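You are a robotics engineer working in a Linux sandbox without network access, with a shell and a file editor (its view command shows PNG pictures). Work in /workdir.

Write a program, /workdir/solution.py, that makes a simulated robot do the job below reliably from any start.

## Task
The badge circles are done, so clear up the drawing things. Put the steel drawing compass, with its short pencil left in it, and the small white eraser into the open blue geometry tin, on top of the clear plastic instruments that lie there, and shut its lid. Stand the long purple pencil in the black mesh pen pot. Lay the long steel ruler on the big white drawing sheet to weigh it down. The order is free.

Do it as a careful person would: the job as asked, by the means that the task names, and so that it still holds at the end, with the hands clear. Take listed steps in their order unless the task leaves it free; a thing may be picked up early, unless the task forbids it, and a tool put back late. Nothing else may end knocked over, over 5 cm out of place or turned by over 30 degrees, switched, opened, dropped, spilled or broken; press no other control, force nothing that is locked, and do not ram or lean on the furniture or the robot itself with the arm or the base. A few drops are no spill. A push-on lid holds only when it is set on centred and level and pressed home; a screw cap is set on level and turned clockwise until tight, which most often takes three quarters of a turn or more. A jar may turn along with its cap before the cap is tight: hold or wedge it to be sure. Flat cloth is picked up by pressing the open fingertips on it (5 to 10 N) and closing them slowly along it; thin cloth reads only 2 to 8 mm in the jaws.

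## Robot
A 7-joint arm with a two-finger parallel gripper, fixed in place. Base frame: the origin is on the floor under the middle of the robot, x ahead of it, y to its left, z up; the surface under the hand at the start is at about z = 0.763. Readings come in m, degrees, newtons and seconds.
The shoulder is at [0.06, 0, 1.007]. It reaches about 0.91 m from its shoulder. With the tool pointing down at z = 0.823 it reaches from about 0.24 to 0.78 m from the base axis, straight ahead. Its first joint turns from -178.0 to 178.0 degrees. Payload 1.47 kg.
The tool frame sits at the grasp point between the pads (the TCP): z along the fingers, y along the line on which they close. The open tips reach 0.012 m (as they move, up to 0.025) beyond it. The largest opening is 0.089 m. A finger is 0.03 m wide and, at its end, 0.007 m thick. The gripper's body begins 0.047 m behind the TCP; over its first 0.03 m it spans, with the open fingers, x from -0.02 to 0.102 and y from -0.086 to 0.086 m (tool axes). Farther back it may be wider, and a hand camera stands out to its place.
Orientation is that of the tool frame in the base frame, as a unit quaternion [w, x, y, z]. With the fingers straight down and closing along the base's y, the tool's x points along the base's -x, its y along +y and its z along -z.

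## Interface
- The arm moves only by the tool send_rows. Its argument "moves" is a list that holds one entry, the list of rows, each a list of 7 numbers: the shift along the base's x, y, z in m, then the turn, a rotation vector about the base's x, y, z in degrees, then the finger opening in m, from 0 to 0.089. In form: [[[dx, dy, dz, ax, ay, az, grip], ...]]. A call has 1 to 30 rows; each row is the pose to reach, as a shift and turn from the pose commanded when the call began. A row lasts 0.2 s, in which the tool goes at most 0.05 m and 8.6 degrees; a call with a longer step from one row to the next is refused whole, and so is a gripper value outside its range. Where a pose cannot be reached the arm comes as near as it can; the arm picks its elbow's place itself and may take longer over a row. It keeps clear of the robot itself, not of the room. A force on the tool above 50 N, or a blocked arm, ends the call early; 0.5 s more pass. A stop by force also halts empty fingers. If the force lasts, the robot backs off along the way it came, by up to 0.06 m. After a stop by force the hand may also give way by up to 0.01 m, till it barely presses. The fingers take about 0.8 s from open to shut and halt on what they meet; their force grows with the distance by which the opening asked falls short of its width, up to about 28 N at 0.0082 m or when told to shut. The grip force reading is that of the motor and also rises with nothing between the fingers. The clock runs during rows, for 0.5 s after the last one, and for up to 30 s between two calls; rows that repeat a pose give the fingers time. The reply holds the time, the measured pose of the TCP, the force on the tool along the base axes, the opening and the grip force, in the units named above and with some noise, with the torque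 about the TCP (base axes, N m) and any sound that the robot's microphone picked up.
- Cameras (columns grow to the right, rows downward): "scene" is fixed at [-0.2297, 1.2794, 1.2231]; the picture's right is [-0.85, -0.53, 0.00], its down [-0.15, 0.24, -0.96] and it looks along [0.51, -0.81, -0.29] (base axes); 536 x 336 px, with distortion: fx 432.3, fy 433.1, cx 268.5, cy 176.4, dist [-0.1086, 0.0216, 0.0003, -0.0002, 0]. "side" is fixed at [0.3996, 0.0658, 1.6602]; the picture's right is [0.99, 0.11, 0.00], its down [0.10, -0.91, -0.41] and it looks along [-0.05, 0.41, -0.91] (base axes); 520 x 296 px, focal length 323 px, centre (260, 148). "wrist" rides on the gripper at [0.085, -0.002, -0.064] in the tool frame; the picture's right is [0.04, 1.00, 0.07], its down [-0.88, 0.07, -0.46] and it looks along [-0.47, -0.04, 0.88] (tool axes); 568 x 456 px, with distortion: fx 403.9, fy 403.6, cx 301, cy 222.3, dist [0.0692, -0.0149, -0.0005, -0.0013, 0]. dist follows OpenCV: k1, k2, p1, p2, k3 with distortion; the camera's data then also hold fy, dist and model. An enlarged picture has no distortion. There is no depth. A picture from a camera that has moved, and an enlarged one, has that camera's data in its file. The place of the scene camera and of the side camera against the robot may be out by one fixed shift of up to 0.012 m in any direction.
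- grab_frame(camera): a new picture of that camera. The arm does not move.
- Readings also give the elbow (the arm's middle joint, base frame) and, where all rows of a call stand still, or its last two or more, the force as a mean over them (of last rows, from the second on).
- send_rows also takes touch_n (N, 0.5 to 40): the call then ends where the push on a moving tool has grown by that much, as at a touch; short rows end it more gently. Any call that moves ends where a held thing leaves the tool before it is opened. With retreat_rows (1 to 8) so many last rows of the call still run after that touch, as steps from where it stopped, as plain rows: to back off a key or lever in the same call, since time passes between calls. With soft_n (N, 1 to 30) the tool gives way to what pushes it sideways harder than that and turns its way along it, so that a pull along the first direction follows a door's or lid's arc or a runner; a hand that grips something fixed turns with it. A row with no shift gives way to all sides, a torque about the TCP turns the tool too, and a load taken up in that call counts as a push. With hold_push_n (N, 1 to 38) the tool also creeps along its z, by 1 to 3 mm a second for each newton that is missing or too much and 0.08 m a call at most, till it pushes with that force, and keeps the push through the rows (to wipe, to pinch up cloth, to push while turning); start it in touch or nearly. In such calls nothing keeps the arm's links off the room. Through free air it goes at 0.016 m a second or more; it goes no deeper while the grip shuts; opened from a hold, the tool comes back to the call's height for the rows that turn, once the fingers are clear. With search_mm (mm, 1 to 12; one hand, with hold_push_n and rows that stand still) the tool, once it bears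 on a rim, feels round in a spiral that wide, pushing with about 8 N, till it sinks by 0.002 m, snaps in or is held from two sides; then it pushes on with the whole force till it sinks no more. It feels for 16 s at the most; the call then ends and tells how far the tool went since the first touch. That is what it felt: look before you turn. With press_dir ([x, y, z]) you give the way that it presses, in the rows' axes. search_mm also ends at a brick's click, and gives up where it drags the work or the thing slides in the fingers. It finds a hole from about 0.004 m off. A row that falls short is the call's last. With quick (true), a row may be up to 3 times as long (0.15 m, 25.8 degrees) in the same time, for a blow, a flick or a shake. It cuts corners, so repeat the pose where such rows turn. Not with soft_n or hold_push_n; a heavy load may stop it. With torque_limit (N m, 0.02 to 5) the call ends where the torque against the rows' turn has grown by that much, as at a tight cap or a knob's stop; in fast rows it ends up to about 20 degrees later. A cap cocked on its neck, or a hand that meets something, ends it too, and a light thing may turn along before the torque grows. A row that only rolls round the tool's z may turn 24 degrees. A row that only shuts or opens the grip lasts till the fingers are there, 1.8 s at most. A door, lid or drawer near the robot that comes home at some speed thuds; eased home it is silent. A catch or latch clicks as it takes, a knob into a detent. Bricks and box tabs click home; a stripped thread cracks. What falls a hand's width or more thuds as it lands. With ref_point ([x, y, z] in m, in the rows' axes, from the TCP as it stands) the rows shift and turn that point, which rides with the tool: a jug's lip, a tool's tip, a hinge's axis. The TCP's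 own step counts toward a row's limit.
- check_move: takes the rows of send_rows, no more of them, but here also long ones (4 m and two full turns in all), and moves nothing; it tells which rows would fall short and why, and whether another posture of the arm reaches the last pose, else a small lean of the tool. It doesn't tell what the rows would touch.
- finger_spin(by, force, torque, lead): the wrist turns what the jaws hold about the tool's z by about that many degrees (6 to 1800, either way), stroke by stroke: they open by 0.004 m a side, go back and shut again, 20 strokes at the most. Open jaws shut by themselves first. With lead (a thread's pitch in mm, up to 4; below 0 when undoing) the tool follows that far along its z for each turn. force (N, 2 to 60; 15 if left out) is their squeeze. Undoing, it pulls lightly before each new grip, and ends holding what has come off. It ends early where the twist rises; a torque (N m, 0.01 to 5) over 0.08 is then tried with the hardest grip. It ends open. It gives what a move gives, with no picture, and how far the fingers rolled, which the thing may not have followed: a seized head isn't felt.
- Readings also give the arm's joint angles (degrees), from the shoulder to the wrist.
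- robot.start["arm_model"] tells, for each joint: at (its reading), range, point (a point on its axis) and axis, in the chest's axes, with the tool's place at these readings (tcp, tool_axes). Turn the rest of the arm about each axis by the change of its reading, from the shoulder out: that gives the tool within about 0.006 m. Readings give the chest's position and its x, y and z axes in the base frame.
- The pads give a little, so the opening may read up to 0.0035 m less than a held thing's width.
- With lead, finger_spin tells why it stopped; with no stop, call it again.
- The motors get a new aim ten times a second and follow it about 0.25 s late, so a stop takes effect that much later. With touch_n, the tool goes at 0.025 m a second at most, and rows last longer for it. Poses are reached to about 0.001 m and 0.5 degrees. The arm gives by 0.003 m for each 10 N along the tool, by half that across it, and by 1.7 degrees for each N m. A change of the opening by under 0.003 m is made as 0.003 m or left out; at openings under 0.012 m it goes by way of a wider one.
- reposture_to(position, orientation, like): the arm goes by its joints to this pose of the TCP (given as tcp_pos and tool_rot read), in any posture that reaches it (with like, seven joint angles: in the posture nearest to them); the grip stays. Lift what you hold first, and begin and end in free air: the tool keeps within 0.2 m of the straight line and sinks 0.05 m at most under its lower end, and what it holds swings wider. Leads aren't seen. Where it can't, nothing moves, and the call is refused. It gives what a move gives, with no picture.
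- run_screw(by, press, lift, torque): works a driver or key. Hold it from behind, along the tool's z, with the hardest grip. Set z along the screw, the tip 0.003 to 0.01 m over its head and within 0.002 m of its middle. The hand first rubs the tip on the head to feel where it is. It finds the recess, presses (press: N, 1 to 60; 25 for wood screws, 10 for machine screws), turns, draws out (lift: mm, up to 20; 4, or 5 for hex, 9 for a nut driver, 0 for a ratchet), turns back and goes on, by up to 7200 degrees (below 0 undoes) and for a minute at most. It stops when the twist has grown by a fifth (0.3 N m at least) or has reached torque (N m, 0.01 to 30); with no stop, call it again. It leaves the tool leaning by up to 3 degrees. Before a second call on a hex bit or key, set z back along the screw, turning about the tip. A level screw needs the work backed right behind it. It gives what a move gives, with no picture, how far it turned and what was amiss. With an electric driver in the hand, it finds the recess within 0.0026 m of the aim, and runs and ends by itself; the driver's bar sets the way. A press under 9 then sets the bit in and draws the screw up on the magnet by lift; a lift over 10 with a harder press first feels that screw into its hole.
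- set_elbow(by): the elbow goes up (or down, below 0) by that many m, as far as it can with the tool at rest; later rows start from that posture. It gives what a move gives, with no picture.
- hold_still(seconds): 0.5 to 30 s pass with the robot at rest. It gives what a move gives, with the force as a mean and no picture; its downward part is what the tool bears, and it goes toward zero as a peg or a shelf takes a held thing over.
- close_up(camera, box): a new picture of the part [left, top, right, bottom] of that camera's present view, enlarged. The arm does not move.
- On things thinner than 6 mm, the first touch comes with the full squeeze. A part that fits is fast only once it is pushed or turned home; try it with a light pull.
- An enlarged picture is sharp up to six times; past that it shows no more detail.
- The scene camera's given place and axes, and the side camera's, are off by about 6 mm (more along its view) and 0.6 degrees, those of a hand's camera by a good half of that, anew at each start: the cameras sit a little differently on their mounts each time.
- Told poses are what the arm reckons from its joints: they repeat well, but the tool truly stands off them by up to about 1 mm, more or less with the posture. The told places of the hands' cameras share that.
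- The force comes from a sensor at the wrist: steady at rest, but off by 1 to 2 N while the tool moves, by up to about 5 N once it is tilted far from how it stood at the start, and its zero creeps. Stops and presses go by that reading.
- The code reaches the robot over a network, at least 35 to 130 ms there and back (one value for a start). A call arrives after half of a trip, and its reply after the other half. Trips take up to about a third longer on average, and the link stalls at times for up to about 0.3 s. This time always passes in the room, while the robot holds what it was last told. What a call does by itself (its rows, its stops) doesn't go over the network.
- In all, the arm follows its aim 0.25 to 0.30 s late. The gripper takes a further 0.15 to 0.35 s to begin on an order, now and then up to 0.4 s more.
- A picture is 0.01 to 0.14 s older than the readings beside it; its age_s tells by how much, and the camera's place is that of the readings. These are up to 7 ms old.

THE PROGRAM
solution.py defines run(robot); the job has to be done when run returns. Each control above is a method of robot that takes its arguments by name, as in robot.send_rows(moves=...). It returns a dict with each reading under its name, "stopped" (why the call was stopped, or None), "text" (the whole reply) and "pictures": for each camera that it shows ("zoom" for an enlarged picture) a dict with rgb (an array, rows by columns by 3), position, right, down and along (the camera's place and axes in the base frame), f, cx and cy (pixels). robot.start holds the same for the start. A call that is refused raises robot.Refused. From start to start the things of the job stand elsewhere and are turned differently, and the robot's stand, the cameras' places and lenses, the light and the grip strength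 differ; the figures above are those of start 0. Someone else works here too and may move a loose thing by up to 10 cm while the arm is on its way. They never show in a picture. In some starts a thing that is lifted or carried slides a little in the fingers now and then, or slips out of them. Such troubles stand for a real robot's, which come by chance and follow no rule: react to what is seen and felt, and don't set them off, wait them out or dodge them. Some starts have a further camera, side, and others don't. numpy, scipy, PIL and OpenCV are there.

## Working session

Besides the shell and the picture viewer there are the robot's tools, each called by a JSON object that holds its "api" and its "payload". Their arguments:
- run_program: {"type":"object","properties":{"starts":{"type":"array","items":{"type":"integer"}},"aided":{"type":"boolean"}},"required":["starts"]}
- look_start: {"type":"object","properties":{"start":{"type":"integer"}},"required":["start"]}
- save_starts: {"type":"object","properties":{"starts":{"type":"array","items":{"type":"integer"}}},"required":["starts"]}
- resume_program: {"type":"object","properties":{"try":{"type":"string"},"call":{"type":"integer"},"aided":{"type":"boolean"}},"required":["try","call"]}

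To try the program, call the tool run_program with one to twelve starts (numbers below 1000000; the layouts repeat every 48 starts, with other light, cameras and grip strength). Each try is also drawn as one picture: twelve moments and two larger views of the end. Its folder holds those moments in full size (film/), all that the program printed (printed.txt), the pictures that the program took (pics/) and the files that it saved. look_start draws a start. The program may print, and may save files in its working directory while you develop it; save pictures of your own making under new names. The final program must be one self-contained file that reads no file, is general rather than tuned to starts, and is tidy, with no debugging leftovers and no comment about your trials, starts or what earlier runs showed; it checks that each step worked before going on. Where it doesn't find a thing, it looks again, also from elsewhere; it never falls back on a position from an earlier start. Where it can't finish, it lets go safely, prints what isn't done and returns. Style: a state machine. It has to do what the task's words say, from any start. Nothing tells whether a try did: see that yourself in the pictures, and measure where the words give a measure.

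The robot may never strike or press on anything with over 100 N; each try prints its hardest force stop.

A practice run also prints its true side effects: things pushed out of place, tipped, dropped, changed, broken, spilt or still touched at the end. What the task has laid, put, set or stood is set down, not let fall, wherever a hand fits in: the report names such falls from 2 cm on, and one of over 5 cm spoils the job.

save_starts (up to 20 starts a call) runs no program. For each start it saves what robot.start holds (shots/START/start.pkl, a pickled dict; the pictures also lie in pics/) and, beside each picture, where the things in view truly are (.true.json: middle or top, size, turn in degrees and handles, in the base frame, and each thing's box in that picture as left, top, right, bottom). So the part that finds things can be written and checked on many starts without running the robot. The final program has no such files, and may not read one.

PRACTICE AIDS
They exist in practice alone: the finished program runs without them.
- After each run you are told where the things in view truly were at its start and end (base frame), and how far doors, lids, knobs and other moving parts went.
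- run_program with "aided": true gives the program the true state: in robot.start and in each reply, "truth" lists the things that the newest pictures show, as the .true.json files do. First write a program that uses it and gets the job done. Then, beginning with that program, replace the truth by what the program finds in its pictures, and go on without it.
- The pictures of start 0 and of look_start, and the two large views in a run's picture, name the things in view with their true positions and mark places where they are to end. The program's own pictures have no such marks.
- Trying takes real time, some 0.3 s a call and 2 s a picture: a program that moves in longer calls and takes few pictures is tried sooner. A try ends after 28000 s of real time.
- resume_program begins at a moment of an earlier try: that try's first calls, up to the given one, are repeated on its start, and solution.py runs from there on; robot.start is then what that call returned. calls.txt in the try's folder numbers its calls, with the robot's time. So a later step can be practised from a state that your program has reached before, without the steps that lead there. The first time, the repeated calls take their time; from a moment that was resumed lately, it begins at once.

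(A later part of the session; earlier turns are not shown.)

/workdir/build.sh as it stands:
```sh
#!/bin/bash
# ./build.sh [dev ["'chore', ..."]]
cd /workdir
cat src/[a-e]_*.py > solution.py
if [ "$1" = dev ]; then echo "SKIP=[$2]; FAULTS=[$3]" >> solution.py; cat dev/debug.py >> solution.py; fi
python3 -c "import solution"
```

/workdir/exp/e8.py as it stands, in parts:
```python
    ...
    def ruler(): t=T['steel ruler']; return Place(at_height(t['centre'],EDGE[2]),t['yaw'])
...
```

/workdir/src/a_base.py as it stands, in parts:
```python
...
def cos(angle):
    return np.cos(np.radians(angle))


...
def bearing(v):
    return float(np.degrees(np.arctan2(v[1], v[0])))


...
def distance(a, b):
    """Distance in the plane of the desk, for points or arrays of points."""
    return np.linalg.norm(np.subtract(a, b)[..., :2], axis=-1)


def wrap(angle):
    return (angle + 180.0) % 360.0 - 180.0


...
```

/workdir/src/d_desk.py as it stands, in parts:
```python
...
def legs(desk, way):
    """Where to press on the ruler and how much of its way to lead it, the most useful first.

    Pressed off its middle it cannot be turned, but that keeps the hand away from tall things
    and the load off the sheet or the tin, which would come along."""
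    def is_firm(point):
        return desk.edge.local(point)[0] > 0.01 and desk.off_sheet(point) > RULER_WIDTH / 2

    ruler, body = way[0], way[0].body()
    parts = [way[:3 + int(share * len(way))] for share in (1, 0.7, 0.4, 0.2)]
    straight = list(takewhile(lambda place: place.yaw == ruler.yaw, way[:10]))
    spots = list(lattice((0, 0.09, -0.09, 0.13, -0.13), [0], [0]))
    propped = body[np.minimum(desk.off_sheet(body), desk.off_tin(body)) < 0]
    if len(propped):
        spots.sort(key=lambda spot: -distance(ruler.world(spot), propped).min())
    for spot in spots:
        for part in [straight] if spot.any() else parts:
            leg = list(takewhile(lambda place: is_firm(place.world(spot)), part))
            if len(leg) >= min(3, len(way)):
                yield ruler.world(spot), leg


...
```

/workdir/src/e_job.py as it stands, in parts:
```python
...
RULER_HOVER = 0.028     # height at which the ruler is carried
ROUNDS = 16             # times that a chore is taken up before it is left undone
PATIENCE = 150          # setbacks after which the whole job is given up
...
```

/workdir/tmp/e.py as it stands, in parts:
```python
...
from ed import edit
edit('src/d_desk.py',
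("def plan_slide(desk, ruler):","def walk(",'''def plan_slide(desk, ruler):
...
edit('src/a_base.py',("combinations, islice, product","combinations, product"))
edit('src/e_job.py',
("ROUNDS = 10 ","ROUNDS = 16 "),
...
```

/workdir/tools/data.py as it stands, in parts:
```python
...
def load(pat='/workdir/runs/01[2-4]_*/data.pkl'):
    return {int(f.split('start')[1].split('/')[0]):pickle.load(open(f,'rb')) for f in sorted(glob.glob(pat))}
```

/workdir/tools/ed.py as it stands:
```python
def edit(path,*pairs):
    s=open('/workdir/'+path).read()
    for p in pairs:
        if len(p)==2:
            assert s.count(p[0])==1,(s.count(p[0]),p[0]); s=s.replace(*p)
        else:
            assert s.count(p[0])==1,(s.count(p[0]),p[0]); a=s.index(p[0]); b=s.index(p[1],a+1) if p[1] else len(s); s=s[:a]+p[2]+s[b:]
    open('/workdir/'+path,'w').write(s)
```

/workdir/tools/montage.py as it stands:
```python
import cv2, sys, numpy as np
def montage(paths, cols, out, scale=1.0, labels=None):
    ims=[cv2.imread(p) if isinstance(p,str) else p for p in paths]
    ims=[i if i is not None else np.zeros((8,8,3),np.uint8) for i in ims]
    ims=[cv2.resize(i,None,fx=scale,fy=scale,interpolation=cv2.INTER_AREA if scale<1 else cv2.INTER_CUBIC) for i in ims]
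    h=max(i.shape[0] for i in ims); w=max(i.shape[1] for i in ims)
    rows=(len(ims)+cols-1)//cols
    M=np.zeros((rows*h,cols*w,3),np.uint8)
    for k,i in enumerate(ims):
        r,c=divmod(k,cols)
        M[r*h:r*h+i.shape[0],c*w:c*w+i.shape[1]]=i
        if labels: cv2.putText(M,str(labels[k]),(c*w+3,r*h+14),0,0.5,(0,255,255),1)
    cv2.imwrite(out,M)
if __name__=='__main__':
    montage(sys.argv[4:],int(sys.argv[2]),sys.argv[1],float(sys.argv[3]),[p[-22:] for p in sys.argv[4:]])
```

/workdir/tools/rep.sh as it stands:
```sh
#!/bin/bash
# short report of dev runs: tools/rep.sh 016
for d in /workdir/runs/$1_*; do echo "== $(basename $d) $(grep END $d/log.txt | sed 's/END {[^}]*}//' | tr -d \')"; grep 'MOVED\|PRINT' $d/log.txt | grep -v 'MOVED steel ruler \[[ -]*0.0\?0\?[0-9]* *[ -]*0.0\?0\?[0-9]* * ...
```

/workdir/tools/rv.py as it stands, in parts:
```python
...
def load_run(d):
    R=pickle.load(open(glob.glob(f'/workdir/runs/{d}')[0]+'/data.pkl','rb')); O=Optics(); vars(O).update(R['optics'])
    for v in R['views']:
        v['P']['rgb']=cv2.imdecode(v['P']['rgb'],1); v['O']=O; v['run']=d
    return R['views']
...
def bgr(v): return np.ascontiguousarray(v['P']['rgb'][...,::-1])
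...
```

```bash
cd /workdir; tools/rep.sh 046 12; grep -v '   \. ' runs/046_start247/log.txt | sed -n 5,22p | cut -c1-200;  sed -n '/^\[33 /,/^\[47 /p' runs/046_start247/log.txt | grep '   \. ' | cut -c1-200
```

```text
== 046_start247 [231 432s]  {survey: 1, compass: 3, eraser: 2, lid: 2, pencil: 2, ruler: 4} real 453 cpu 49
[36 85s] PRINT compass: the tin is no longer where it was
[216 402s] PRINT ruler: it has slipped in the fingers
== 046_start248 [227 434s]  {survey: 1, compass: 2, eraser: 2, lid: 2, pencil: 2, ruler: 3} real 504 cpu 48
== 046_start249 [230 406s]  {survey: 1, compass: 2, eraser: 2, lid: 2, pencil: 2, ruler: 3} real 491 cpu 49
== 046_start250 [674 1043s]  {survey: 1, compass: 2, eraser: 2, lid: 2, pencil: 2, ruler: 13} real 1066 cpu 90
[209 379s] PRINT ruler: the arm was stopped in row 21: the held thing left the tool; the commanded pose is now the measured one
[394 632s] PRINT ruler: the arm was stopped in row 17: the held thing left the tool; the commanded pose is now the measured one
== 046_start251 [279 466s]  {survey: 1, compass: 2, eraser: 2, lid: 2, pencil: 2, ruler: 4} real 525 cpu 53
[181 332s] PRINT ruler: the ruler is no longer where it was
== 046_start252 [384 636s]  {survey: 1, compass: 2, eraser: 2, lid: 2, pencil: 2, ruler: 7} real 675 cpu 60
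[205 381s] PRINT ruler: the arm was stopped in row 19: the held thing left the tool; the commanded pose is now the measured one
[324 524s] MOVED drawing compass [ 0.016 -0.005  0.   ] now [0.515, 0.137, 0.761] tcp [0.4019, 0.0972, 0.7768] last seen at call 323
[324 524s] MOVED eraser [ 0.016 -0.004  0.   ] now [0.58, 0.091, 0.761] tcp [0.4019, 0.0972, 0.7768] last seen at call 323
[324 524s] MOVED geometry tin [ 0.016 -0.005  0.   ] now [0.529, 0.128, 0.763] tcp [0.4019, 0.0972, 0.7768] last seen at call 323
[329 552s] PRINT ruler: a pose is out of reach
== 046_start253 [420 651s]  {survey: 1, compass: 2, eraser: 2, lid: 2, pencil: 2, ruler: 7} real 704 cpu 63
[207 383s] PRINT ruler: the arm was stopped in row 16: the held thing left the tool; the commanded pose is now the measured one
[315 504s] MOVED drawing sheet [-0.003 -0.017  0.   ] now [0.32, 0.669, 0.754] tcp [0.3023, 0.242, 0.7786] last seen at call 314
[402 629s] MOVED drawing sheet [0.008 0.001 0.   ] now [0.328, 0.67, 0.754] tcp [0.347, 0.599, 0.784] last seen at call 401
== 046_start254 [285 491s]  {survey: 1, compass: 2, eraser: 2, lid: 2, pencil: 2, ruler: 4} real 536 cpu 53
[193 338s] PRINT ruler: the ruler is no longer where it was
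== 046_start255 [219 405s]  {survey: 1, compass: 2, eraser: 2, lid: 2, pencil: 2, ruler: 3} real 465 cpu 47
== 046_start256 [237 429s]  {survey: 1, compass: 2, eraser: 2, lid: 2, pencil: 2, ruler: 3} real 502 cpu 49
== 046_start257 [252 437s]  {survey: 1, compass: 2, eraser: 2, lid: 2, pencil: 2, ruler: 4} real 506 cpu 49
[196 361s] PRINT ruler: the arm was stopped in row 13: the held thing left the tool; the commanded pose is now the measured one
== 046_start258 [235 424s]  {survey: 1, compass: 2, eraser: 2, lid: 2, pencil: 2, ruler: 3} real 484 cpu 49
[21 32s]  lid 105 106.5
[21 32s]  overview pot at [0.0085 0.6101] yaw -8 err 3.7mm -0d score 0.62 seen 1.00
[30 69s]  survey z 0.7641 0.765 [2.3473 0.8566 2.3118] [ 0.018   0.0645 -0.2406] [0.9763 1.0095 1.0142] edge 0.3300000000000002 51.29746610886679
[30 69s] STATE tick_off survey
[30 69s] STATE choose survey
[30 69s] STATE make_room compass
[33 79s]  seek make_room tin at [0.4296 0.2963] yaw 188 err 1.5mm 0d score 0.78 seen 1.00
[33 79s]  lid 105 106.5
[36 85s]  confirm tin at [0.4333 0.2746] yaw 189 err 22.5mm 1d score 0.56 seen 0.78 known off 2
[36 85s] PRINT compass: the tin is no longer where it was
[36 85s] STATE recover compass
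[37 86s] STATE choose compass
[37 86s] STATE make_room compass
[40 91s]  seek make_room tin at [0.4295 0.2961] yaw 188 err 1.8mm 0d score 0.77 seen 1.00
[40 91s]  lid 105 106.5
[43 97s]  confirm tin at [0.433  0.2746] yaw 189 err 22.5mm 1d score 0.55 seen 0.76 known off 2
[48 108s]  seek make_room tin at [0.4296 0.2962] yaw 188 err 1.6mm 0d score 0.78 seen 1.00
[48 108s]  lid 110 110.8
[34 84s]    . send_rows 13  [0.4341, 0.2711, 0.9383] w 0.04 f [0.5, -0.4, -0.6]   q [56, 1, -21, 121, 1, 58, -63]  
[35 85s]    . send_rows 2  [0.4338, 0.2712, 0.9384] w 0.04 f [0.5, -0.2, -0.3]   q [56, 0, -21, 121, 1, 58, -63]  
[37 86s]    . send_rows 1  [0.4339, 0.2712, 0.9383] w 0.04 f [0.5, -0.3, -0.5]   q [56, 0, -21, 121, 1, 58, -63]  
[38 90s]    . send_rows 13  [0.368, 0.2889, 1.0273] w 0.0884 f [0.3, -0.2, -0.1]   q [51, -31, -7, 146, -7, 37, 6]  
[39 91s]    . send_rows 2  [0.3682, 0.289, 1.0273] w 0.0884 f [0.3, -0.3, -0.1]   q [51, -31, -7, 146, -7, 37, 5]  
[41 96s]    . send_rows 13  [0.433, 0.2708, 0.9367] w 0.04 f [0.1, -0.2, -0.2]   q [57, 0, -21, 122, 0, 58, -63]  
[42 97s]    . send_rows 2  [0.4329, 0.271, 0.9369] w 0.04 f [0.1, -0.1, -0.3]   q [57, 0, -21, 122, 0, 58, -63]  
[44 100s]    . send_rows 10 5 [0.4332, 0.271, 0.8873] w 0.04 f [0.2, 0.0, -0.3]   q [56, 5, -21, 126, 2, 50, -64]  
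[45 104s]    . send_rows 14  [0.4331, 0.2707, 0.8872] w 0.04 f [0.1, -0.1, -0.7]   q [56, 4, -20, 126, 1, 50, -64]  
[46 107s]    . send_rows 13  [0.368, 0.2885, 1.028] w 0.0889 f [0.1, -0.3, -0.2]   q [52, -31, -8, 146, -7, 37, 5]  
[47 108s]    . send_rows 2  [0.3679, 0.2885, 1.0278] w 0.0889 f [0.2, -0.5, -0.3]   q [52, -31, -8, 146, -7, 37, 5]  
```

```bash
cd /workdir && grep -v '   \. \|unreachable\|STATE choose\|STATE look_at_sheet\|seek look_at_sheet' runs/046_start250/log.txt | sed -n '/^\[209 /,$p' | cut -c1-150
```

```text
[209 379s] PRINT ruler: the arm was stopped in row 21: the held thing left the tool; the commanded pose is now the measured one
[209 379s] STATE recover ruler
[221 396s] STATE size_up_ruler ruler
[224 399s]  seek size_up_ruler ruler at [0.4395 0.5097] yaw 168 err 0.6mm 0d score 0.65 seen 1.00
[224 399s] STATE slide_ruler ruler
[274 436s]  confirm ruler at [0.4388 0.5095] yaw 168 err 1.3mm 0d score 0.47 seen 0.61 known off 1
[274 436s]  misfit 2 known off 1 tilt 21 yaw to ruler 51
[289 464s] STATE size_up_ruler ruler
[292 467s]  seek size_up_ruler ruler at [0.431  0.4075] yaw 167 err 1.1mm -0d score 0.83 seen 1.00
[292 467s] STATE slide_ruler ruler
[317 500s]  confirm ruler at [0.4308 0.4071] yaw 167 err 1.5mm -0d score 0.63 seen 0.93 known off 1
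[317 500s]  misfit 4 known off 1 tilt 25 yaw to ruler 48
[334 531s] STATE size_up_ruler ruler
[337 536s]  seek size_up_ruler ruler at [0.3925 0.3307] yaw 166 err 1.6mm -0d score 0.85 seen 1.00
[337 536s] STATE slide_ruler ruler
[362 569s]  confirm ruler at [0.3939 0.3299] yaw 166 err 1.1mm -0d score 0.57 seen 0.61 known off 2
[362 569s]  misfit 0 known off 2 tilt 25 yaw to ruler 69
[378 605s] STATE size_up_ruler ruler
[381 609s]  seek size_up_ruler ruler at [0.3    0.1926] yaw 19 err 1.1mm 0d score 0.81 seen 1.00
[382 609s] STATE pick_ruler ruler
[385 616s]  confirm ruler at [0.3004 0.1923] yaw 19 err 0.9mm 0d score 0.40 seen 0.47 known off 1
[389 622s] MOVED steel ruler [-0.001  0.001  0.008] now [0.3, 0.194, 0.761] tcp [0.2299, 0.1626, 0.7629] last seen at call 388
[391 628s] STATE lay_ruler ruler
[394 632s] PRINT ruler: the arm was stopped in row 17: the held thing left the tool; the commanded pose is now the measured one
[394 632s] STATE recover ruler
[405 647s] STATE size_up_ruler ruler
[408 650s]  seek size_up_ruler ruler at [0.3956 0.4808] yaw 18 err 1.4mm -0d score 0.59 seen 1.00
[411 653s]  seek size_up_ruler ruler at [0.3958 0.4811] yaw 18 err 1.2mm -0d score 0.57 seen 1.00
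[411 653s] STATE slide_ruler ruler
[438 691s]  confirm ruler at [0.3954 0.4807] yaw 18 err 1.7mm -0d score 0.39 seen 0.41 known off 1
[438 691s]  misfit 0 known off 1 tilt 25 yaw to ruler 156
[453 718s] STATE size_up_ruler ruler
[456 722s]  seek size_up_ruler ruler at [0.3007 0.4606] yaw 18 err 1.3mm -0d score 0.74 seen 1.00
[456 722s] STATE slide_ruler ruler
[482 755s]  confirm ruler at [0.3023 0.4609] yaw 18 err 0.3mm 0d score 0.61 seen 0.93 known off 1
[482 755s]  misfit 14 known off 1 tilt 25 yaw to ruler 110
[498 785s] STATE size_up_ruler ruler
[501 790s]  seek size_up_ruler ruler at [0.2223 0.4443] yaw 18 err 0.4mm 0d score 0.72 seen 1.00
[501 790s] STATE slide_ruler ruler
[527 823s]  confirm ruler at [0.2232 0.4429] yaw 18 err 1.6mm -0d score 0.27 seen 0.35 known off 0
[527 823s]  misfit 0 known off 0 tilt 25 yaw to ruler 69
[543 849s] STATE size_up_ruler ruler
[546 853s]  seek size_up_ruler ruler at [0.2131 0.4365] yaw 18 err 1.0mm 0d score 0.80 seen 1.00
[546 853s] STATE slide_ruler ruler
[571 886s]  confirm ruler at [0.2147 0.437 ] yaw 19 err 0.7mm 1d score 0.39 seen 0.49 known off 1
[571 886s]  misfit 0 known off 1 tilt 0 yaw to ruler 67
[587 912s] STATE size_up_ruler ruler
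[590 916s]  seek size_up_ruler ruler at [0.192  0.4165] yaw 18 err 0.5mm -1d score 0.83 seen 1.00
[590 916s] STATE slide_ruler ruler
[616 948s]  confirm ruler at [0.1924 0.4162] yaw 19 err 0.9mm -0d score 0.53 seen 0.63 known off 0
[616 948s]  misfit 6 known off 0 tilt 25 yaw to ruler 111
[632 979s] STATE size_up_ruler ruler
[636 986s]  seek size_up_ruler ruler at [0.061  0.4601] yaw 19 err 0.1mm -0d score 0.82 seen 1.00
[637 986s] STATE pick_ruler ruler
[640 992s]  confirm ruler at [0.0585 0.4586] yaw 19 err 2.8mm -0d score 0.25 seen 0.48 known off 0
[644 999s] MOVED steel ruler [-0.001  0.002  0.007] now [0.06, 0.462, 0.76] tcp [-0.0083, 0.4315, 0.7642] last seen at call 643
[646 1005s] STATE lay_ruler ruler
[653 1015s]  confirm sheet at [0.4144 0.5934] yaw 133 err 1.6mm 2d score 0.23 seen 0.25 known off 0
[673 1042s] STATE flatten_ruler ruler
[673 1042s] STATE tick_off ruler
[673 1042s] STATE withdraw ruler
[674 1043s] END {'eraser', 'survey', 'compass', 'ruler', 'lid', 'pencil'} {'survey': 1, 'compass': 2, 'eraser': 2, 'lid': 2, 'pencil': 2, 'ruler': 13}
```

```bash
cd /workdir && cat > tools/seq.py <<'E'
import sys; sys.path.insert(0,'/workdir/tools')
from rv import *
V=[v for v in load_run(sys.argv[1]) if v['tag']=='size_up_ruler']
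montage([bgr(v) for v in V],4,'/workdir/tmp/m.png',0.6,[str(v['n']) for v in V])
E
python3 tools/seq.py 046_start250
```

```text
(no output)
```

View /workdir/tmp/m.png

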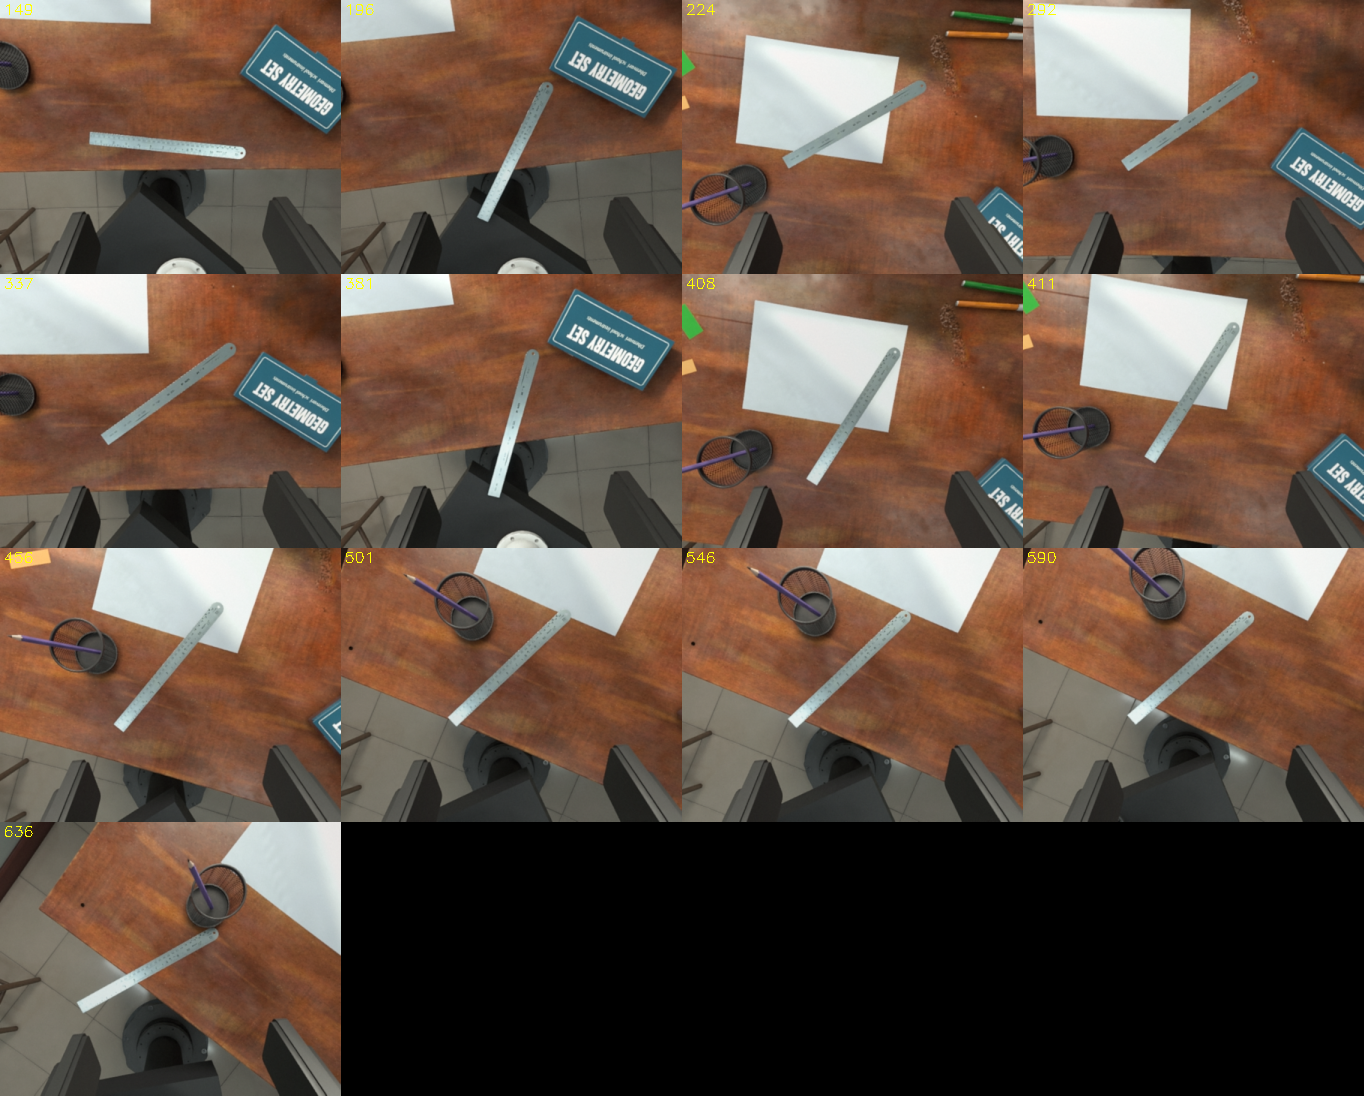

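```bash
cd /workdir && sed -n '/^\[318 /,/^\[338 /p' runs/046_start252/log.txt | grep -v unreach | cut -c1-190; cat > tools/seq.py <<'E'
import sys; sys.path.insert(0,'/workdir/tools')
from rv import *
V=[v for r in sys.argv[1:] for v in load_run(r) if v['tag']=='size_up_ruler']
montage([bgr(v) for v in V],4,'/workdir/tmp/m.png',0.6,[v['run'][-3:]+' '+str(v['n']) for v in V])
E
python3 tools/seq.py 046_start252 046_start253
```

```text
[318 505s]    . send_rows 4  [0.4246, 0.3447, 0.8122] w 0.0 f [0.1, -0.8, 0.1]   q [37, 19, 6, 120, -3, 41, -5]  
[319 507s]    . send_rows 7 5 [0.4246, 0.3449, 0.7873] w 0.0 f [0.1, -0.6, 0.3]   q [38, 22, 6, 121, -4, 37, -4]  
[320 510s]    . send_rows 25 3 [0.4252, 0.3451, 0.7772] w 0.0 f [0.0, -0.6, 0.8]   q [38, 23, 6, 121, -4, 36, -4] stopped in row 13: the force on the tool changed by as much as was ask 
[321 510s]    . send_rows 1  [0.4254, 0.346, 0.7768] w 0.0 f [-2.4, -3.0, 9.4]   q [38, 23, 6, 121, -4, 36, -4]  
[322 517s]    . send_rows 30  [0.4141, 0.2388, 0.7768] w 0.0 f [1.9, 0.9, 8.1]   q [26, 12, 8, 138, -4, 29, -31]  
[323 524s]    . send_rows 30  [0.3877, 0.1886, 0.7768] w 0.0 f [1.4, 1.2, 9.3]   q [18, 5, 12, 149, -3, 26, -69]  
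[324 524s] MOVED drawing compass [ 0.016 -0.005  0.   ] now [0.515, 0.137, 0.761] tcp [0.4019, 0.0972, 0.7768] last seen at call 323
[324 524s] MOVED eraser [ 0.016 -0.004  0.   ] now [0.58, 0.091, 0.761] tcp [0.4019, 0.0972, 0.7768] last seen at call 323
[324 524s] MOVED geometry tin [ 0.016 -0.005  0.   ] now [0.529, 0.128, 0.763] tcp [0.4019, 0.0972, 0.7768] last seen at call 323
[324 530s]    . send_rows 30  [0.4019, 0.0972, 0.7768] w 0.0 f [2.2, -1.0, 9.3]   q [8, 2, 7, 153, -1, 25, -113]  
[325 537s]    . send_rows 30  [0.4364, 0.0386, 0.7768] w 0.0 f [-1.8, 2.2, 10.6]   q [2, 5, 4, 148, 0, 27, -146]  
[326 543s]    . send_rows 30  [0.4834, -0.0003, 0.7768] w 0.0 f [2.0, 0.0, 8.3]   q [-25, 13, 24, 139, -10, 30, -176]  
[327 548s]    . send_rows 21  [0.4759, -0.0028, 0.7767] w 0.0 f [0.0, 2.1, 10.6]   q [-78, 48, 78, 135, -63, 55, -176]  
[328 550s]    . send_rows 5  [0.4742, -0.0048, 0.8118] w 0.0 f [0.3, -0.6, 0.1]   q [-83, 53, 87, 134, -63, 64, -175]  
[328 550s] STATE choose ruler
[328 550s] STATE look_at_sheet ruler
[329 552s]    . send_rows 30  [0.4851, 0.0221, 0.8289] w 0.0889 f [0.2, -0.8, 0.3]   q [-74, 100, 105, 131, -89, 107, -175]  
[329 552s] PRINT ruler: a pose is out of reach
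[329 552s] STATE recover ruler
[330 553s]    . send_rows 1  [0.485, 0.0216, 0.8288] w 0.0889 f [0.1, -0.7, 0.2]   q [-74, 100, 105, 131, -89, 107, -175]  
[330 553s] STATE withdraw ruler
[331 555s]    . send_rows 7  [0.4847, 0.0216, 1.0313] w 0.0889 f [0.2, -0.7, 0.1]   q [-64, 82, 127, 111, -68, 120, -174]  
[332 561s]    . reposture_to 0  [0.485, 0.0219, 1.0317] w 0.0889 f [0.0, -0.7, 0.1]   q [-90, -52, 64, 115, 46, 92, 94]  
[332 561s] STATE choose ruler
[332 561s] STATE look_at_sheet ruler
[333 565s]    . reposture_to 0  [0.3754, 0.5185, 1.0946] w 0.0889 f [0.1, -0.8, 0.1]   q [56, 4, 2, 102, 0, 46, 0]  
[334 566s]    . send_rows 3  [0.3771, 0.5175, 1.0954] w 0.0889 f [-0.1, -0.7, 0.2]   q [56, 4, 3, 101, -1, 47, 1]  
[335 567s]    . send_rows 2  [0.377, 0.5174, 1.0951] w 0.0889 f [-0.1, -0.8, 0.2]   q [56, 4, 3, 101, -1, 47, 1]  
[336 567s]  seek look_at_sheet sheet at [0.4151 0.5821] yaw 132 err 0.6mm -0d score 0.93 seen 1.00
[337 570s]    . send_rows 8  [0.307, 0.6028, 1.0152] w 0.0889 f [0.2, -0.8, 0.4]   q [61, 15, 8, 101, -2, 36, 1]  
[338 571s]    . send_rows 2  [0.307, 0.6027, 1.0153] w 0.0889 f [0.2, -0.9, 0.4]   q [61, 15, 8, 101, -2, 36, 1]  
```

View /workdir/tmp/m.png

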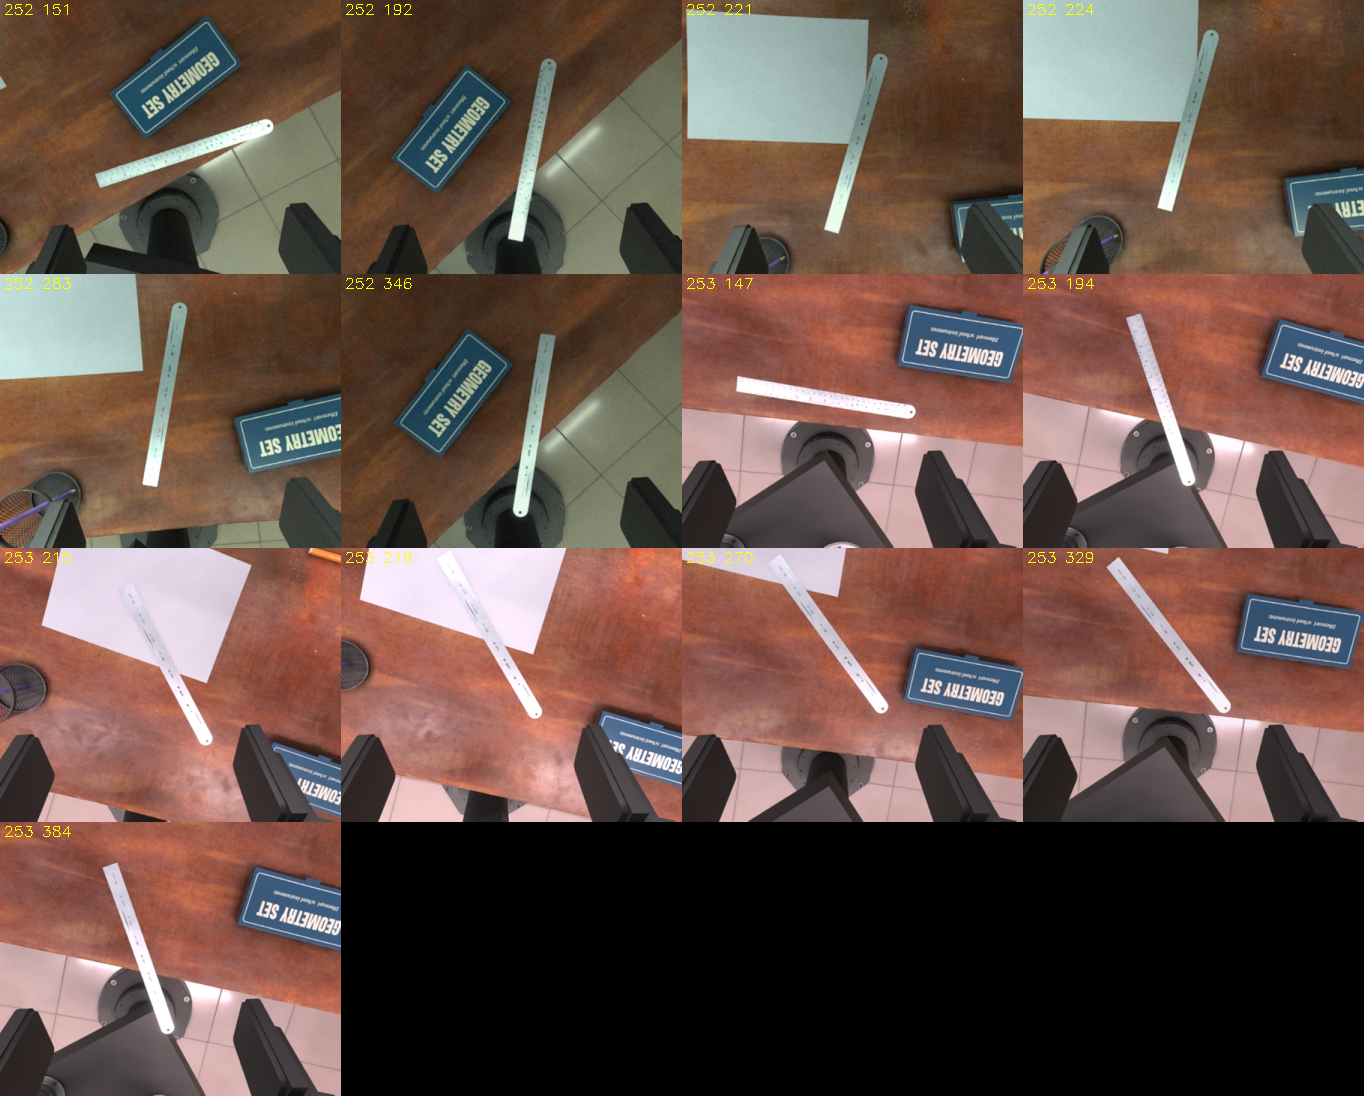

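```bash
cd /workdir && sed -n '/^\[204 /,$p' runs/046_start247/log.txt | grep -v unreach | cut -c1-215; python3 tools/rv.py 046_start258 400
```

```text
[204 381s]    . send_rows 11  [0.2502, 0.1297, 0.7688] w 0.0455 f [0.2, 0.0, 0.3]   q [62, -64, -121, 172, -41, 34, -8]  
[205 384s]    . send_rows 10 5 [0.2471, 0.1752, 0.7697] w 0.0455 f [0.1, -0.2, 0.5]   q [77, -63, -126, 174, -45, 20, -1]  
[206 385s]    . send_rows 1  [0.247, 0.1752, 0.7697] w 0.0196 f [0.1, -0.2, 0.6]   q [77, -63, -126, 174, -45, 20, -1]  
[207 385s] MOVED steel ruler [ 0.    -0.001  0.007] now [0.342, 0.188, 0.772] tcp [0.246, 0.1764, 0.775] last seen at call 206
[207 387s]    . send_rows 1  [0.246, 0.1764, 0.775] w 0.0009 f [-0.4, 1.0, 4.8]   q [75, -63, -125, 175, -45, 21, -1]  
[208 388s]    . send_rows 1  [0.2461, 0.1762, 0.775] w 0.0009 f [-0.5, 0.7, 4.7]   q [75, -63, -125, 175, -45, 21, -1]  
[209 391s]    . send_rows 13  [0.2462, 0.1877, 0.8185] w 0.0009 f [0.0, -0.1, -1.4] [0.03, 0.07, -0.04] in hand [96.  0.  5.] q [79, -40, -52, 172, -38, 36, 61]  
[209 391s] STATE lay_ruler ruler
[212 398s]    . send_rows 30  [0.2015, 0.6604, 0.8201] w 0.0009 f [0.0, 0.4, -0.6] [-0.05, 0.04, -0.02] in hand [96.  0.  5.] q [99, 43, -26, 89, 24, 39, 35]  
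[213 400s]    . send_rows 7  [0.2252, 0.6842, 0.8194] w 0.0009 f [-0.4, 0.2, -0.5] [0.0, 0.01, -0.03] in hand [96. -1.  6.] q [104, 55, -38, 73, 26, 50, 74]  
[214 401s]    . send_rows 2  [0.2239, 0.6852, 0.8194] w 0.002 f [-0.4, 0.2, -0.1] [0.0, -0.04, -0.04] in hand [97.  4. 41.] q [96, 53, -31, 72, 32, 53, 68]  
[215 402s]    . send_rows 2  [0.2252, 0.6844, 0.8195] w 0.0 f [0.0, 0.3, -0.2] [-0.02, 0.0, -0.03] in hand [95.  8. 54.] q [96, 53, -31, 72, 32, 53, 68] stopped in row 1: the held thing left the tool; the commanded 
[216 402s]  confirm sheet at [0.3189 0.6644] yaw 139 err 2.6mm -1d score 0.16 seen 0.16 known off 2
[216 402s] PRINT ruler: it has slipped in the fingers
[216 402s] STATE recover ruler
[217 403s]    . send_rows 1  [0.2252, 0.6844, 0.8195] w 0.0 f [-0.1, 0.1, -0.1] [0.0, 0.0, -0.03] in hand [95.  8. 54.] q [96, 53, -31, 72, 32, 53, 68]  
[218 404s]    . send_rows 2  [0.2257, 0.6842, 0.8394] w 0.0 f [0.2, 0.0, -0.4]   q [96, 52, -32, 71, 31, 55, 68]  
[218 404s] STATE choose ruler
[218 404s] STATE look_at_sheet ruler
[219 409s]    . send_rows 16  [0.2919, 0.5947, 1.1077] w 0.0889 f [0.1, 0.2, -0.2]   q [95, 12, -30, 92, 8, 50, -5]  
[220 410s]    . reposture_to 0  [0.2921, 0.5939, 1.1077] w 0.0889 f [0.3, 0.0, -0.3]   q [68, 10, 0, 92, 0, 50, 0]  
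[221 411s]    . send_rows 2  [0.292, 0.594, 1.1077] w 0.0889 f [0.3, 0.0, -0.2]   q [69, 10, 0, 92, 0, 50, 0]  
[222 411s]  seek look_at_sheet sheet at [0.3203 0.6639] yaw 140 err 1.3mm -0d score 0.83 seen 0.89
[222 411s] STATE flatten_ruler ruler
[224 414s]    . send_rows 1  [0.292, 0.594, 1.1077] w 0.0 f [0.2, -0.1, -0.2]   q [69, 10, 0, 92, 0, 50, 0]  
[225 417s]    . send_rows 15  [0.249, 0.7342, 0.8429] w 0.0 f [0.2, -0.1, -0.1]   q [73, 51, 3, 69, -4, 38, 3]  
[226 424s]    . send_rows 30 5 [0.2366, 0.6444, 0.8209] w 0.0 f [0.2, 0.1, -0.5]   q [73, 35, 2, 101, -3, 21, 1]  
[227 426s]    . send_rows 5 5 [0.2364, 0.6438, 0.8439] w 0.0 f [0.1, 0.0, -0.1]   q [73, 33, 2, 101, -3, 24, 2]  
[227 426s] STATE choose ruler
[227 426s] STATE look_at_sheet ruler
[228 430s]    . send_rows 13  [0.2921, 0.5942, 1.1074] w 0.0884 f [0.4, -0.1, 0.0]   q [66, 10, 3, 92, -1, 50, 0]  
[229 431s]    . send_rows 2  [0.292, 0.5943, 1.1072] w 0.0884 f [0.4, 0.0, 0.0]   q [66, 10, 3, 92, -1, 50, 0]  
[230 431s]  seek look_at_sheet sheet at [0.3205 0.6639] yaw 140 err 1.1mm -0d score 0.83 seen 0.88
[230 431s] STATE flatten_ruler ruler
[230 431s] STATE tick_off ruler
[230 431s] STATE choose ruler
[230 431s] STATE withdraw ruler
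[231 432s]    . send_rows 1  [0.2919, 0.5943, 1.1073] w 0.0884 f [0.3, -0.1, -0.2]   q [66, 10, 3, 92, -1, 50, 0]  
[231 432s] END {'ruler', 'compass', 'pencil', 'survey', 'lid', 'eraser'} {'survey': 1, 'compass': 3, 'eraser': 2, 'lid': 2, 'pencil': 2, 'ruler': 4} real 453 cpu 49
```

View /workdir/runs/046_start258/film.png

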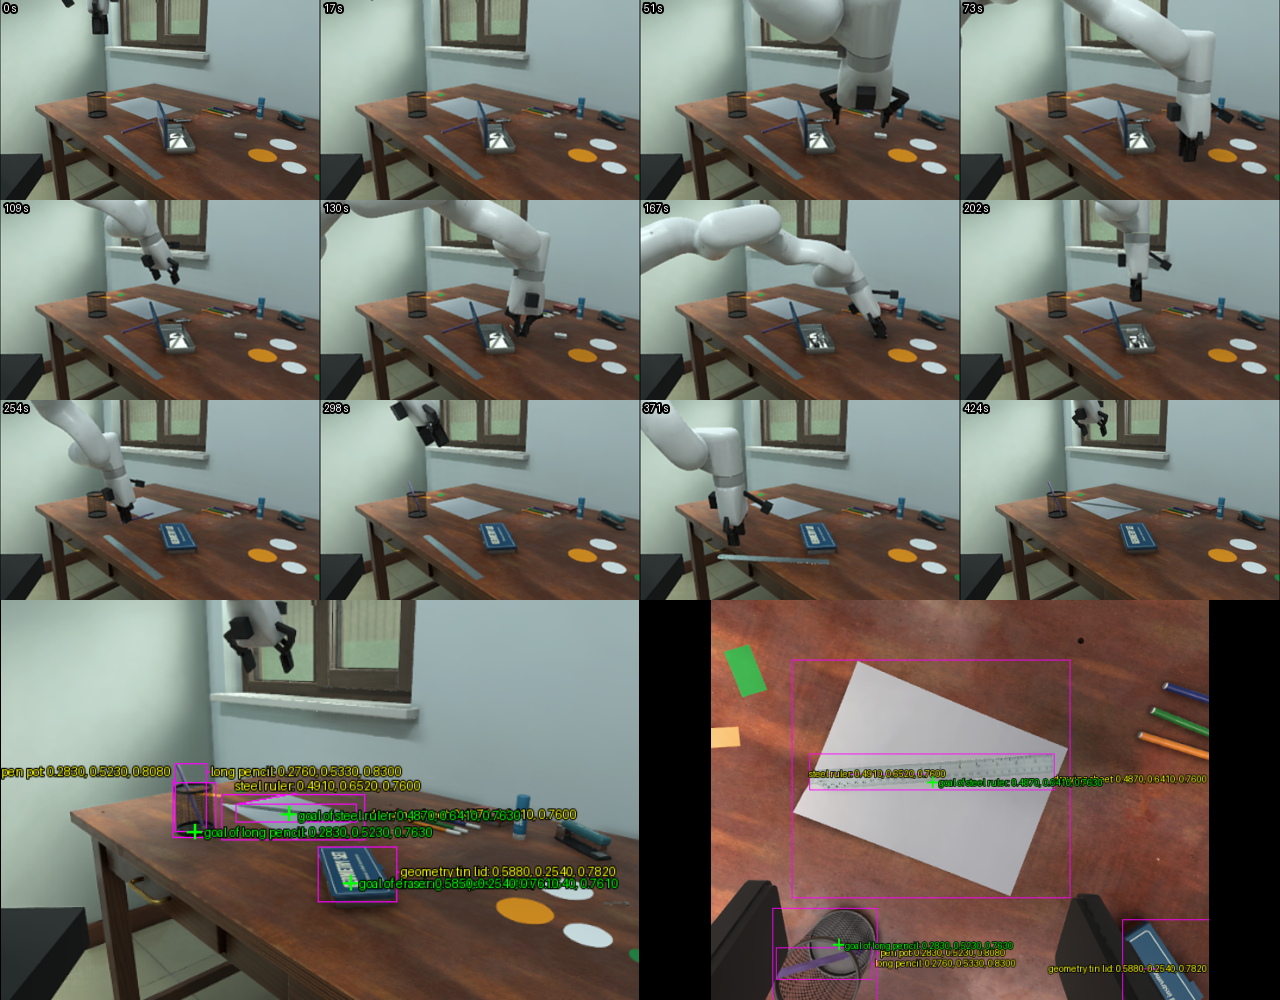

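```bash
cd /workdir && sed -n '/STATE lay_ruler/,/STATE choose/p' runs/046_start258/log.txt | grep -v unreach | cut -c1-200; cat > tools/ends.py <<'E'
import sys,pickle; sys.path.insert(0,'/workdir/tools')
from rv import *
for d in sum((runs(p) for p in sys.argv[1:]),[]):
    V=pickle.load(open(f'/workdir/runs/{d}/data.pkl','rb'))['views']; A,B=V[7]['truth'],V[-1]['truth']
    a,b=(np.array(T['drawing sheet']['own_corners']) for T in (A,B)); r=B['steel ruler']
    mv=lambda k:round(1000*distance(A[k]['centre'],B[k]['centre']))
    print(d[4:],'sheet',mv('drawing sheet'),'turn',round(wrap(bearing(b[1]-b[0])-bearing(a[1]-a[0]))),'corner',round((b-a)[:,2].max()*1000),'tin',mv('geometry tin'),'pot',mv('pen pot'),'ruler off',round(1000*distance(r['centre'],b.mean(0))),'tilt',r['tilt'],'pencil tilt',B['long pencil']['tilt'])
E
python3 tools/ends.py '04[346]*'
```

```text
[203 385s] STATE lay_ruler ruler
[210 392s]    . send_rows 30  [0.4308, 0.6017, 0.8155] w 0.0007 f [0.0, 0.2, -0.1] [0.03, 0.05, -0.01] in hand [101.   0.   5.] q [55, 47, 10, 78, -33, 44, 125]  
[211 394s]    . send_rows 7  [0.3924, 0.6772, 0.8146] w 0.0007 f [0.0, 0.0, -0.2] [0.02, 0.07, 0.0] in hand [101.  -0.   5.] q [55, 55, 17, 69, -34, 40, 102]  
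[212 395s]    . send_rows 2  [0.3922, 0.6776, 0.8123] w 0.0007 f [-0.1, 0.0, 0.0] [0.01, 0.04, 0.0] in hand [102.  -0.   4.] q [48, 57, 25, 67, -26, 40, 94]  
[213 396s]    . send_rows 2  [0.3924, 0.6774, 0.8122] w 0.0007 f [0.0, -0.1, -0.1] [0.03, 0.06, 0.01] in hand [102.  -0.   4.] q [48, 57, 25, 67, -26, 40, 94]  
[214 396s]  confirm sheet at [0.488  0.6405] yaw 129 err 1.2mm 1d score 0.18 seen 0.18 known off 1
[215 399s]    . send_rows 8 2.5 [0.3926, 0.6768, 0.7908] w 0.0007 f [0.0, 0.2, -0.2] [-0.01, 0.06, -0.01] in hand [102.   0.   5.] q [48, 59, 24, 67, -26, 38, 94]  
[216 400s]    . send_rows 1  [0.3931, 0.677, 0.7913] w 0.012 f [0.0, 0.2, 0.3] [-0.01, 0.02, -0.01] in hand [101.   3.  32.] q [48, 59, 24, 67, -26, 38, 94]  
[217 401s]    . send_rows 1  [0.3918, 0.6769, 0.7925] w 0.012 f [0.3, 0.1, 0.3]   q [48, 59, 24, 68, -26, 38, 94]  
[218 402s]    . send_rows 1  [0.3917, 0.677, 0.7923] w 0.0199 f [0.0, 0.1, 0.3]   q [48, 59, 24, 67, -26, 39, 94]  
[219 403s]    . send_rows 1  [0.3932, 0.6774, 0.7932] w 0.0199 f [0.3, -0.1, 0.4]   q [48, 59, 24, 67, -26, 39, 94]  
[220 404s]    . send_rows 1  [0.3932, 0.6773, 0.793] w 0.0281 f [0.3, -0.2, 0.3]   q [48, 59, 24, 67, -26, 39, 94]  
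[221 405s]    . send_rows 1  [0.3921, 0.6772, 0.7952] w 0.0281 f [0.0, 0.2, 0.0]   q [48, 59, 24, 67, -26, 39, 94]  
[222 406s]    . send_rows 1  [0.3922, 0.6771, 0.7951] w 0.036 f [-0.2, 0.1, 0.0]   q [48, 59, 24, 67, -26, 39, 94]  
[223 407s]    . send_rows 1  [0.3922, 0.6771, 0.7951] w 0.036 f [0.0, 0.2, 0.0]   q [48, 59, 24, 67, -26, 39, 94]  
[224 408s]    . send_rows 1  [0.3933, 0.6772, 0.7942] w 0.0439 f [0.0, -0.1, 0.1]   q [48, 59, 24, 67, -26, 39, 94]  
[225 409s]    . send_rows 1  [0.3921, 0.6772, 0.7952] w 0.0439 f [0.0, 0.1, -0.1]   q [48, 59, 24, 67, -26, 39, 94]  
[226 411s]    . send_rows 1  [0.3922, 0.6773, 0.7955] w 0.0521 f [0.2, 0.3, 0.0]   q [48, 59, 24, 67, -26, 39, 94]  
[227 411s]    . send_rows 1  [0.3922, 0.6773, 0.7955] w 0.0521 f [0.1, 0.2, 0.0]   q [48, 59, 24, 67, -26, 39, 94]  
[228 413s]    . send_rows 1  [0.393, 0.6772, 0.7956] w 0.06 f [0.2, 0.0, 0.0]   q [48, 59, 24, 67, -26, 39, 94]  
[229 414s]    . send_rows 1  [0.3917, 0.677, 0.7943] w 0.06 f [0.3, 0.2, 0.0]   q [48, 59, 24, 67, -26, 39, 94]  
[230 415s]    . send_rows 6  [0.3921, 0.6773, 0.8446] w 0.06 f [0.0, 0.0, -0.2]   q [48, 54, 25, 66, -24, 44, 93]  
[230 415s] STATE choose ruler
start210 sheet 0 turn 0 corner 0 tin 1 pot 0 ruler off 12 tilt 0 pencil tilt 61
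start211 sheet 1 turn -1 corner 5 tin 1 pot 0 ruler off 13 tilt 0 pencil tilt 66
start214 sheet 1 turn 0 corner 0 tin 1 pot 0 ruler off 16 tilt 0 pencil tilt 66
start215 sheet 1 turn 0 corner 0 tin 0 pot 0 ruler off 17 tilt 0 pencil tilt 66
start216 sheet 0 turn 0 corner 0 tin 1 pot 0 ruler off 13 tilt 0 pencil tilt 59
start217 sheet 2 turn -1 corner 0 tin 1 pot 0 ruler off 15 tilt 0 pencil tilt 57
start218 sheet 0 turn 0 corner 0 tin 1 pot 0 ruler off 372 tilt 0 pencil tilt 57Traceback (most recent call last):
  File "/workdir/tools/ends.py", line 7, in <module>
    print(d[4:],'sheet',mv('drawing sheet'),'turn',round(wrap(bearing(b[1]-b[0])-bearing(a[1]-a[0]))),'corner',round((b-a)[:,2].max()*1000),'tin',mv('geometry tin'),'pot',mv('pen pot'),'ruler off',round(1000*distance(r['centre'],b.mean(0))),'tilt',r['tilt'],'pencil tilt',B['long pencil']['tilt'])
                                                                                                                                                  ~~^^^^^^^^^^^^^^^^
  File "/workdir/tools/ends.py", line 6, in <lambda>
    mv=lambda k:round(1000*distance(A[k]['centre'],B[k]['centre']))
                                    ~^^^
KeyError: 'geometry tin'
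```

```bash
cd /workdir && python3 - <<'E'
import sys; sys.path.insert(0,'tools')
from ed import edit
edit('src/e_job.py',('ROUNDS = 16 ','ROUNDS = 30 '))
edit('src/d_desk.py',('''    parts = [way[:3 + int(share * len(way))] for share in (1, 0.7, 0.4, 0.2)]
''','''    way = list(takewhile(lambda place: abs(place.along @ ruler.along) > cos(80), way))
    parts = [way[:3 + int(share * len(way))] for share in (1, 0.7, 0.4, 0.2)]
'''),
('''    Pressed off its middle it cannot be turned, but that keeps the hand away from tall things
    and the load off the sheet or the tin, which would come along."""''',
'''    A leg turns it by less than a right angle. Pressed off its middle it cannot be turned at all,
    but that keeps the hand away from tall things and the load off the sheet or the tin."""'))
edit('tools/ends.py',("mv=lambda k:round(1000*distance(A[k]['centre'],B[k]['centre']))","mv=lambda k:k in A and round(1000*distance(A[k]['centre'],B[k]['centre']))"))
E
./build.sh dev
```

```text
  File "<stdin>", line 10
    '''    A leg turns it by less than a right angle. Pressed off its middle it cannot be turned at all,
    ^
SyntaxError: unterminated triple-quoted string literal (detected at line 12)
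```

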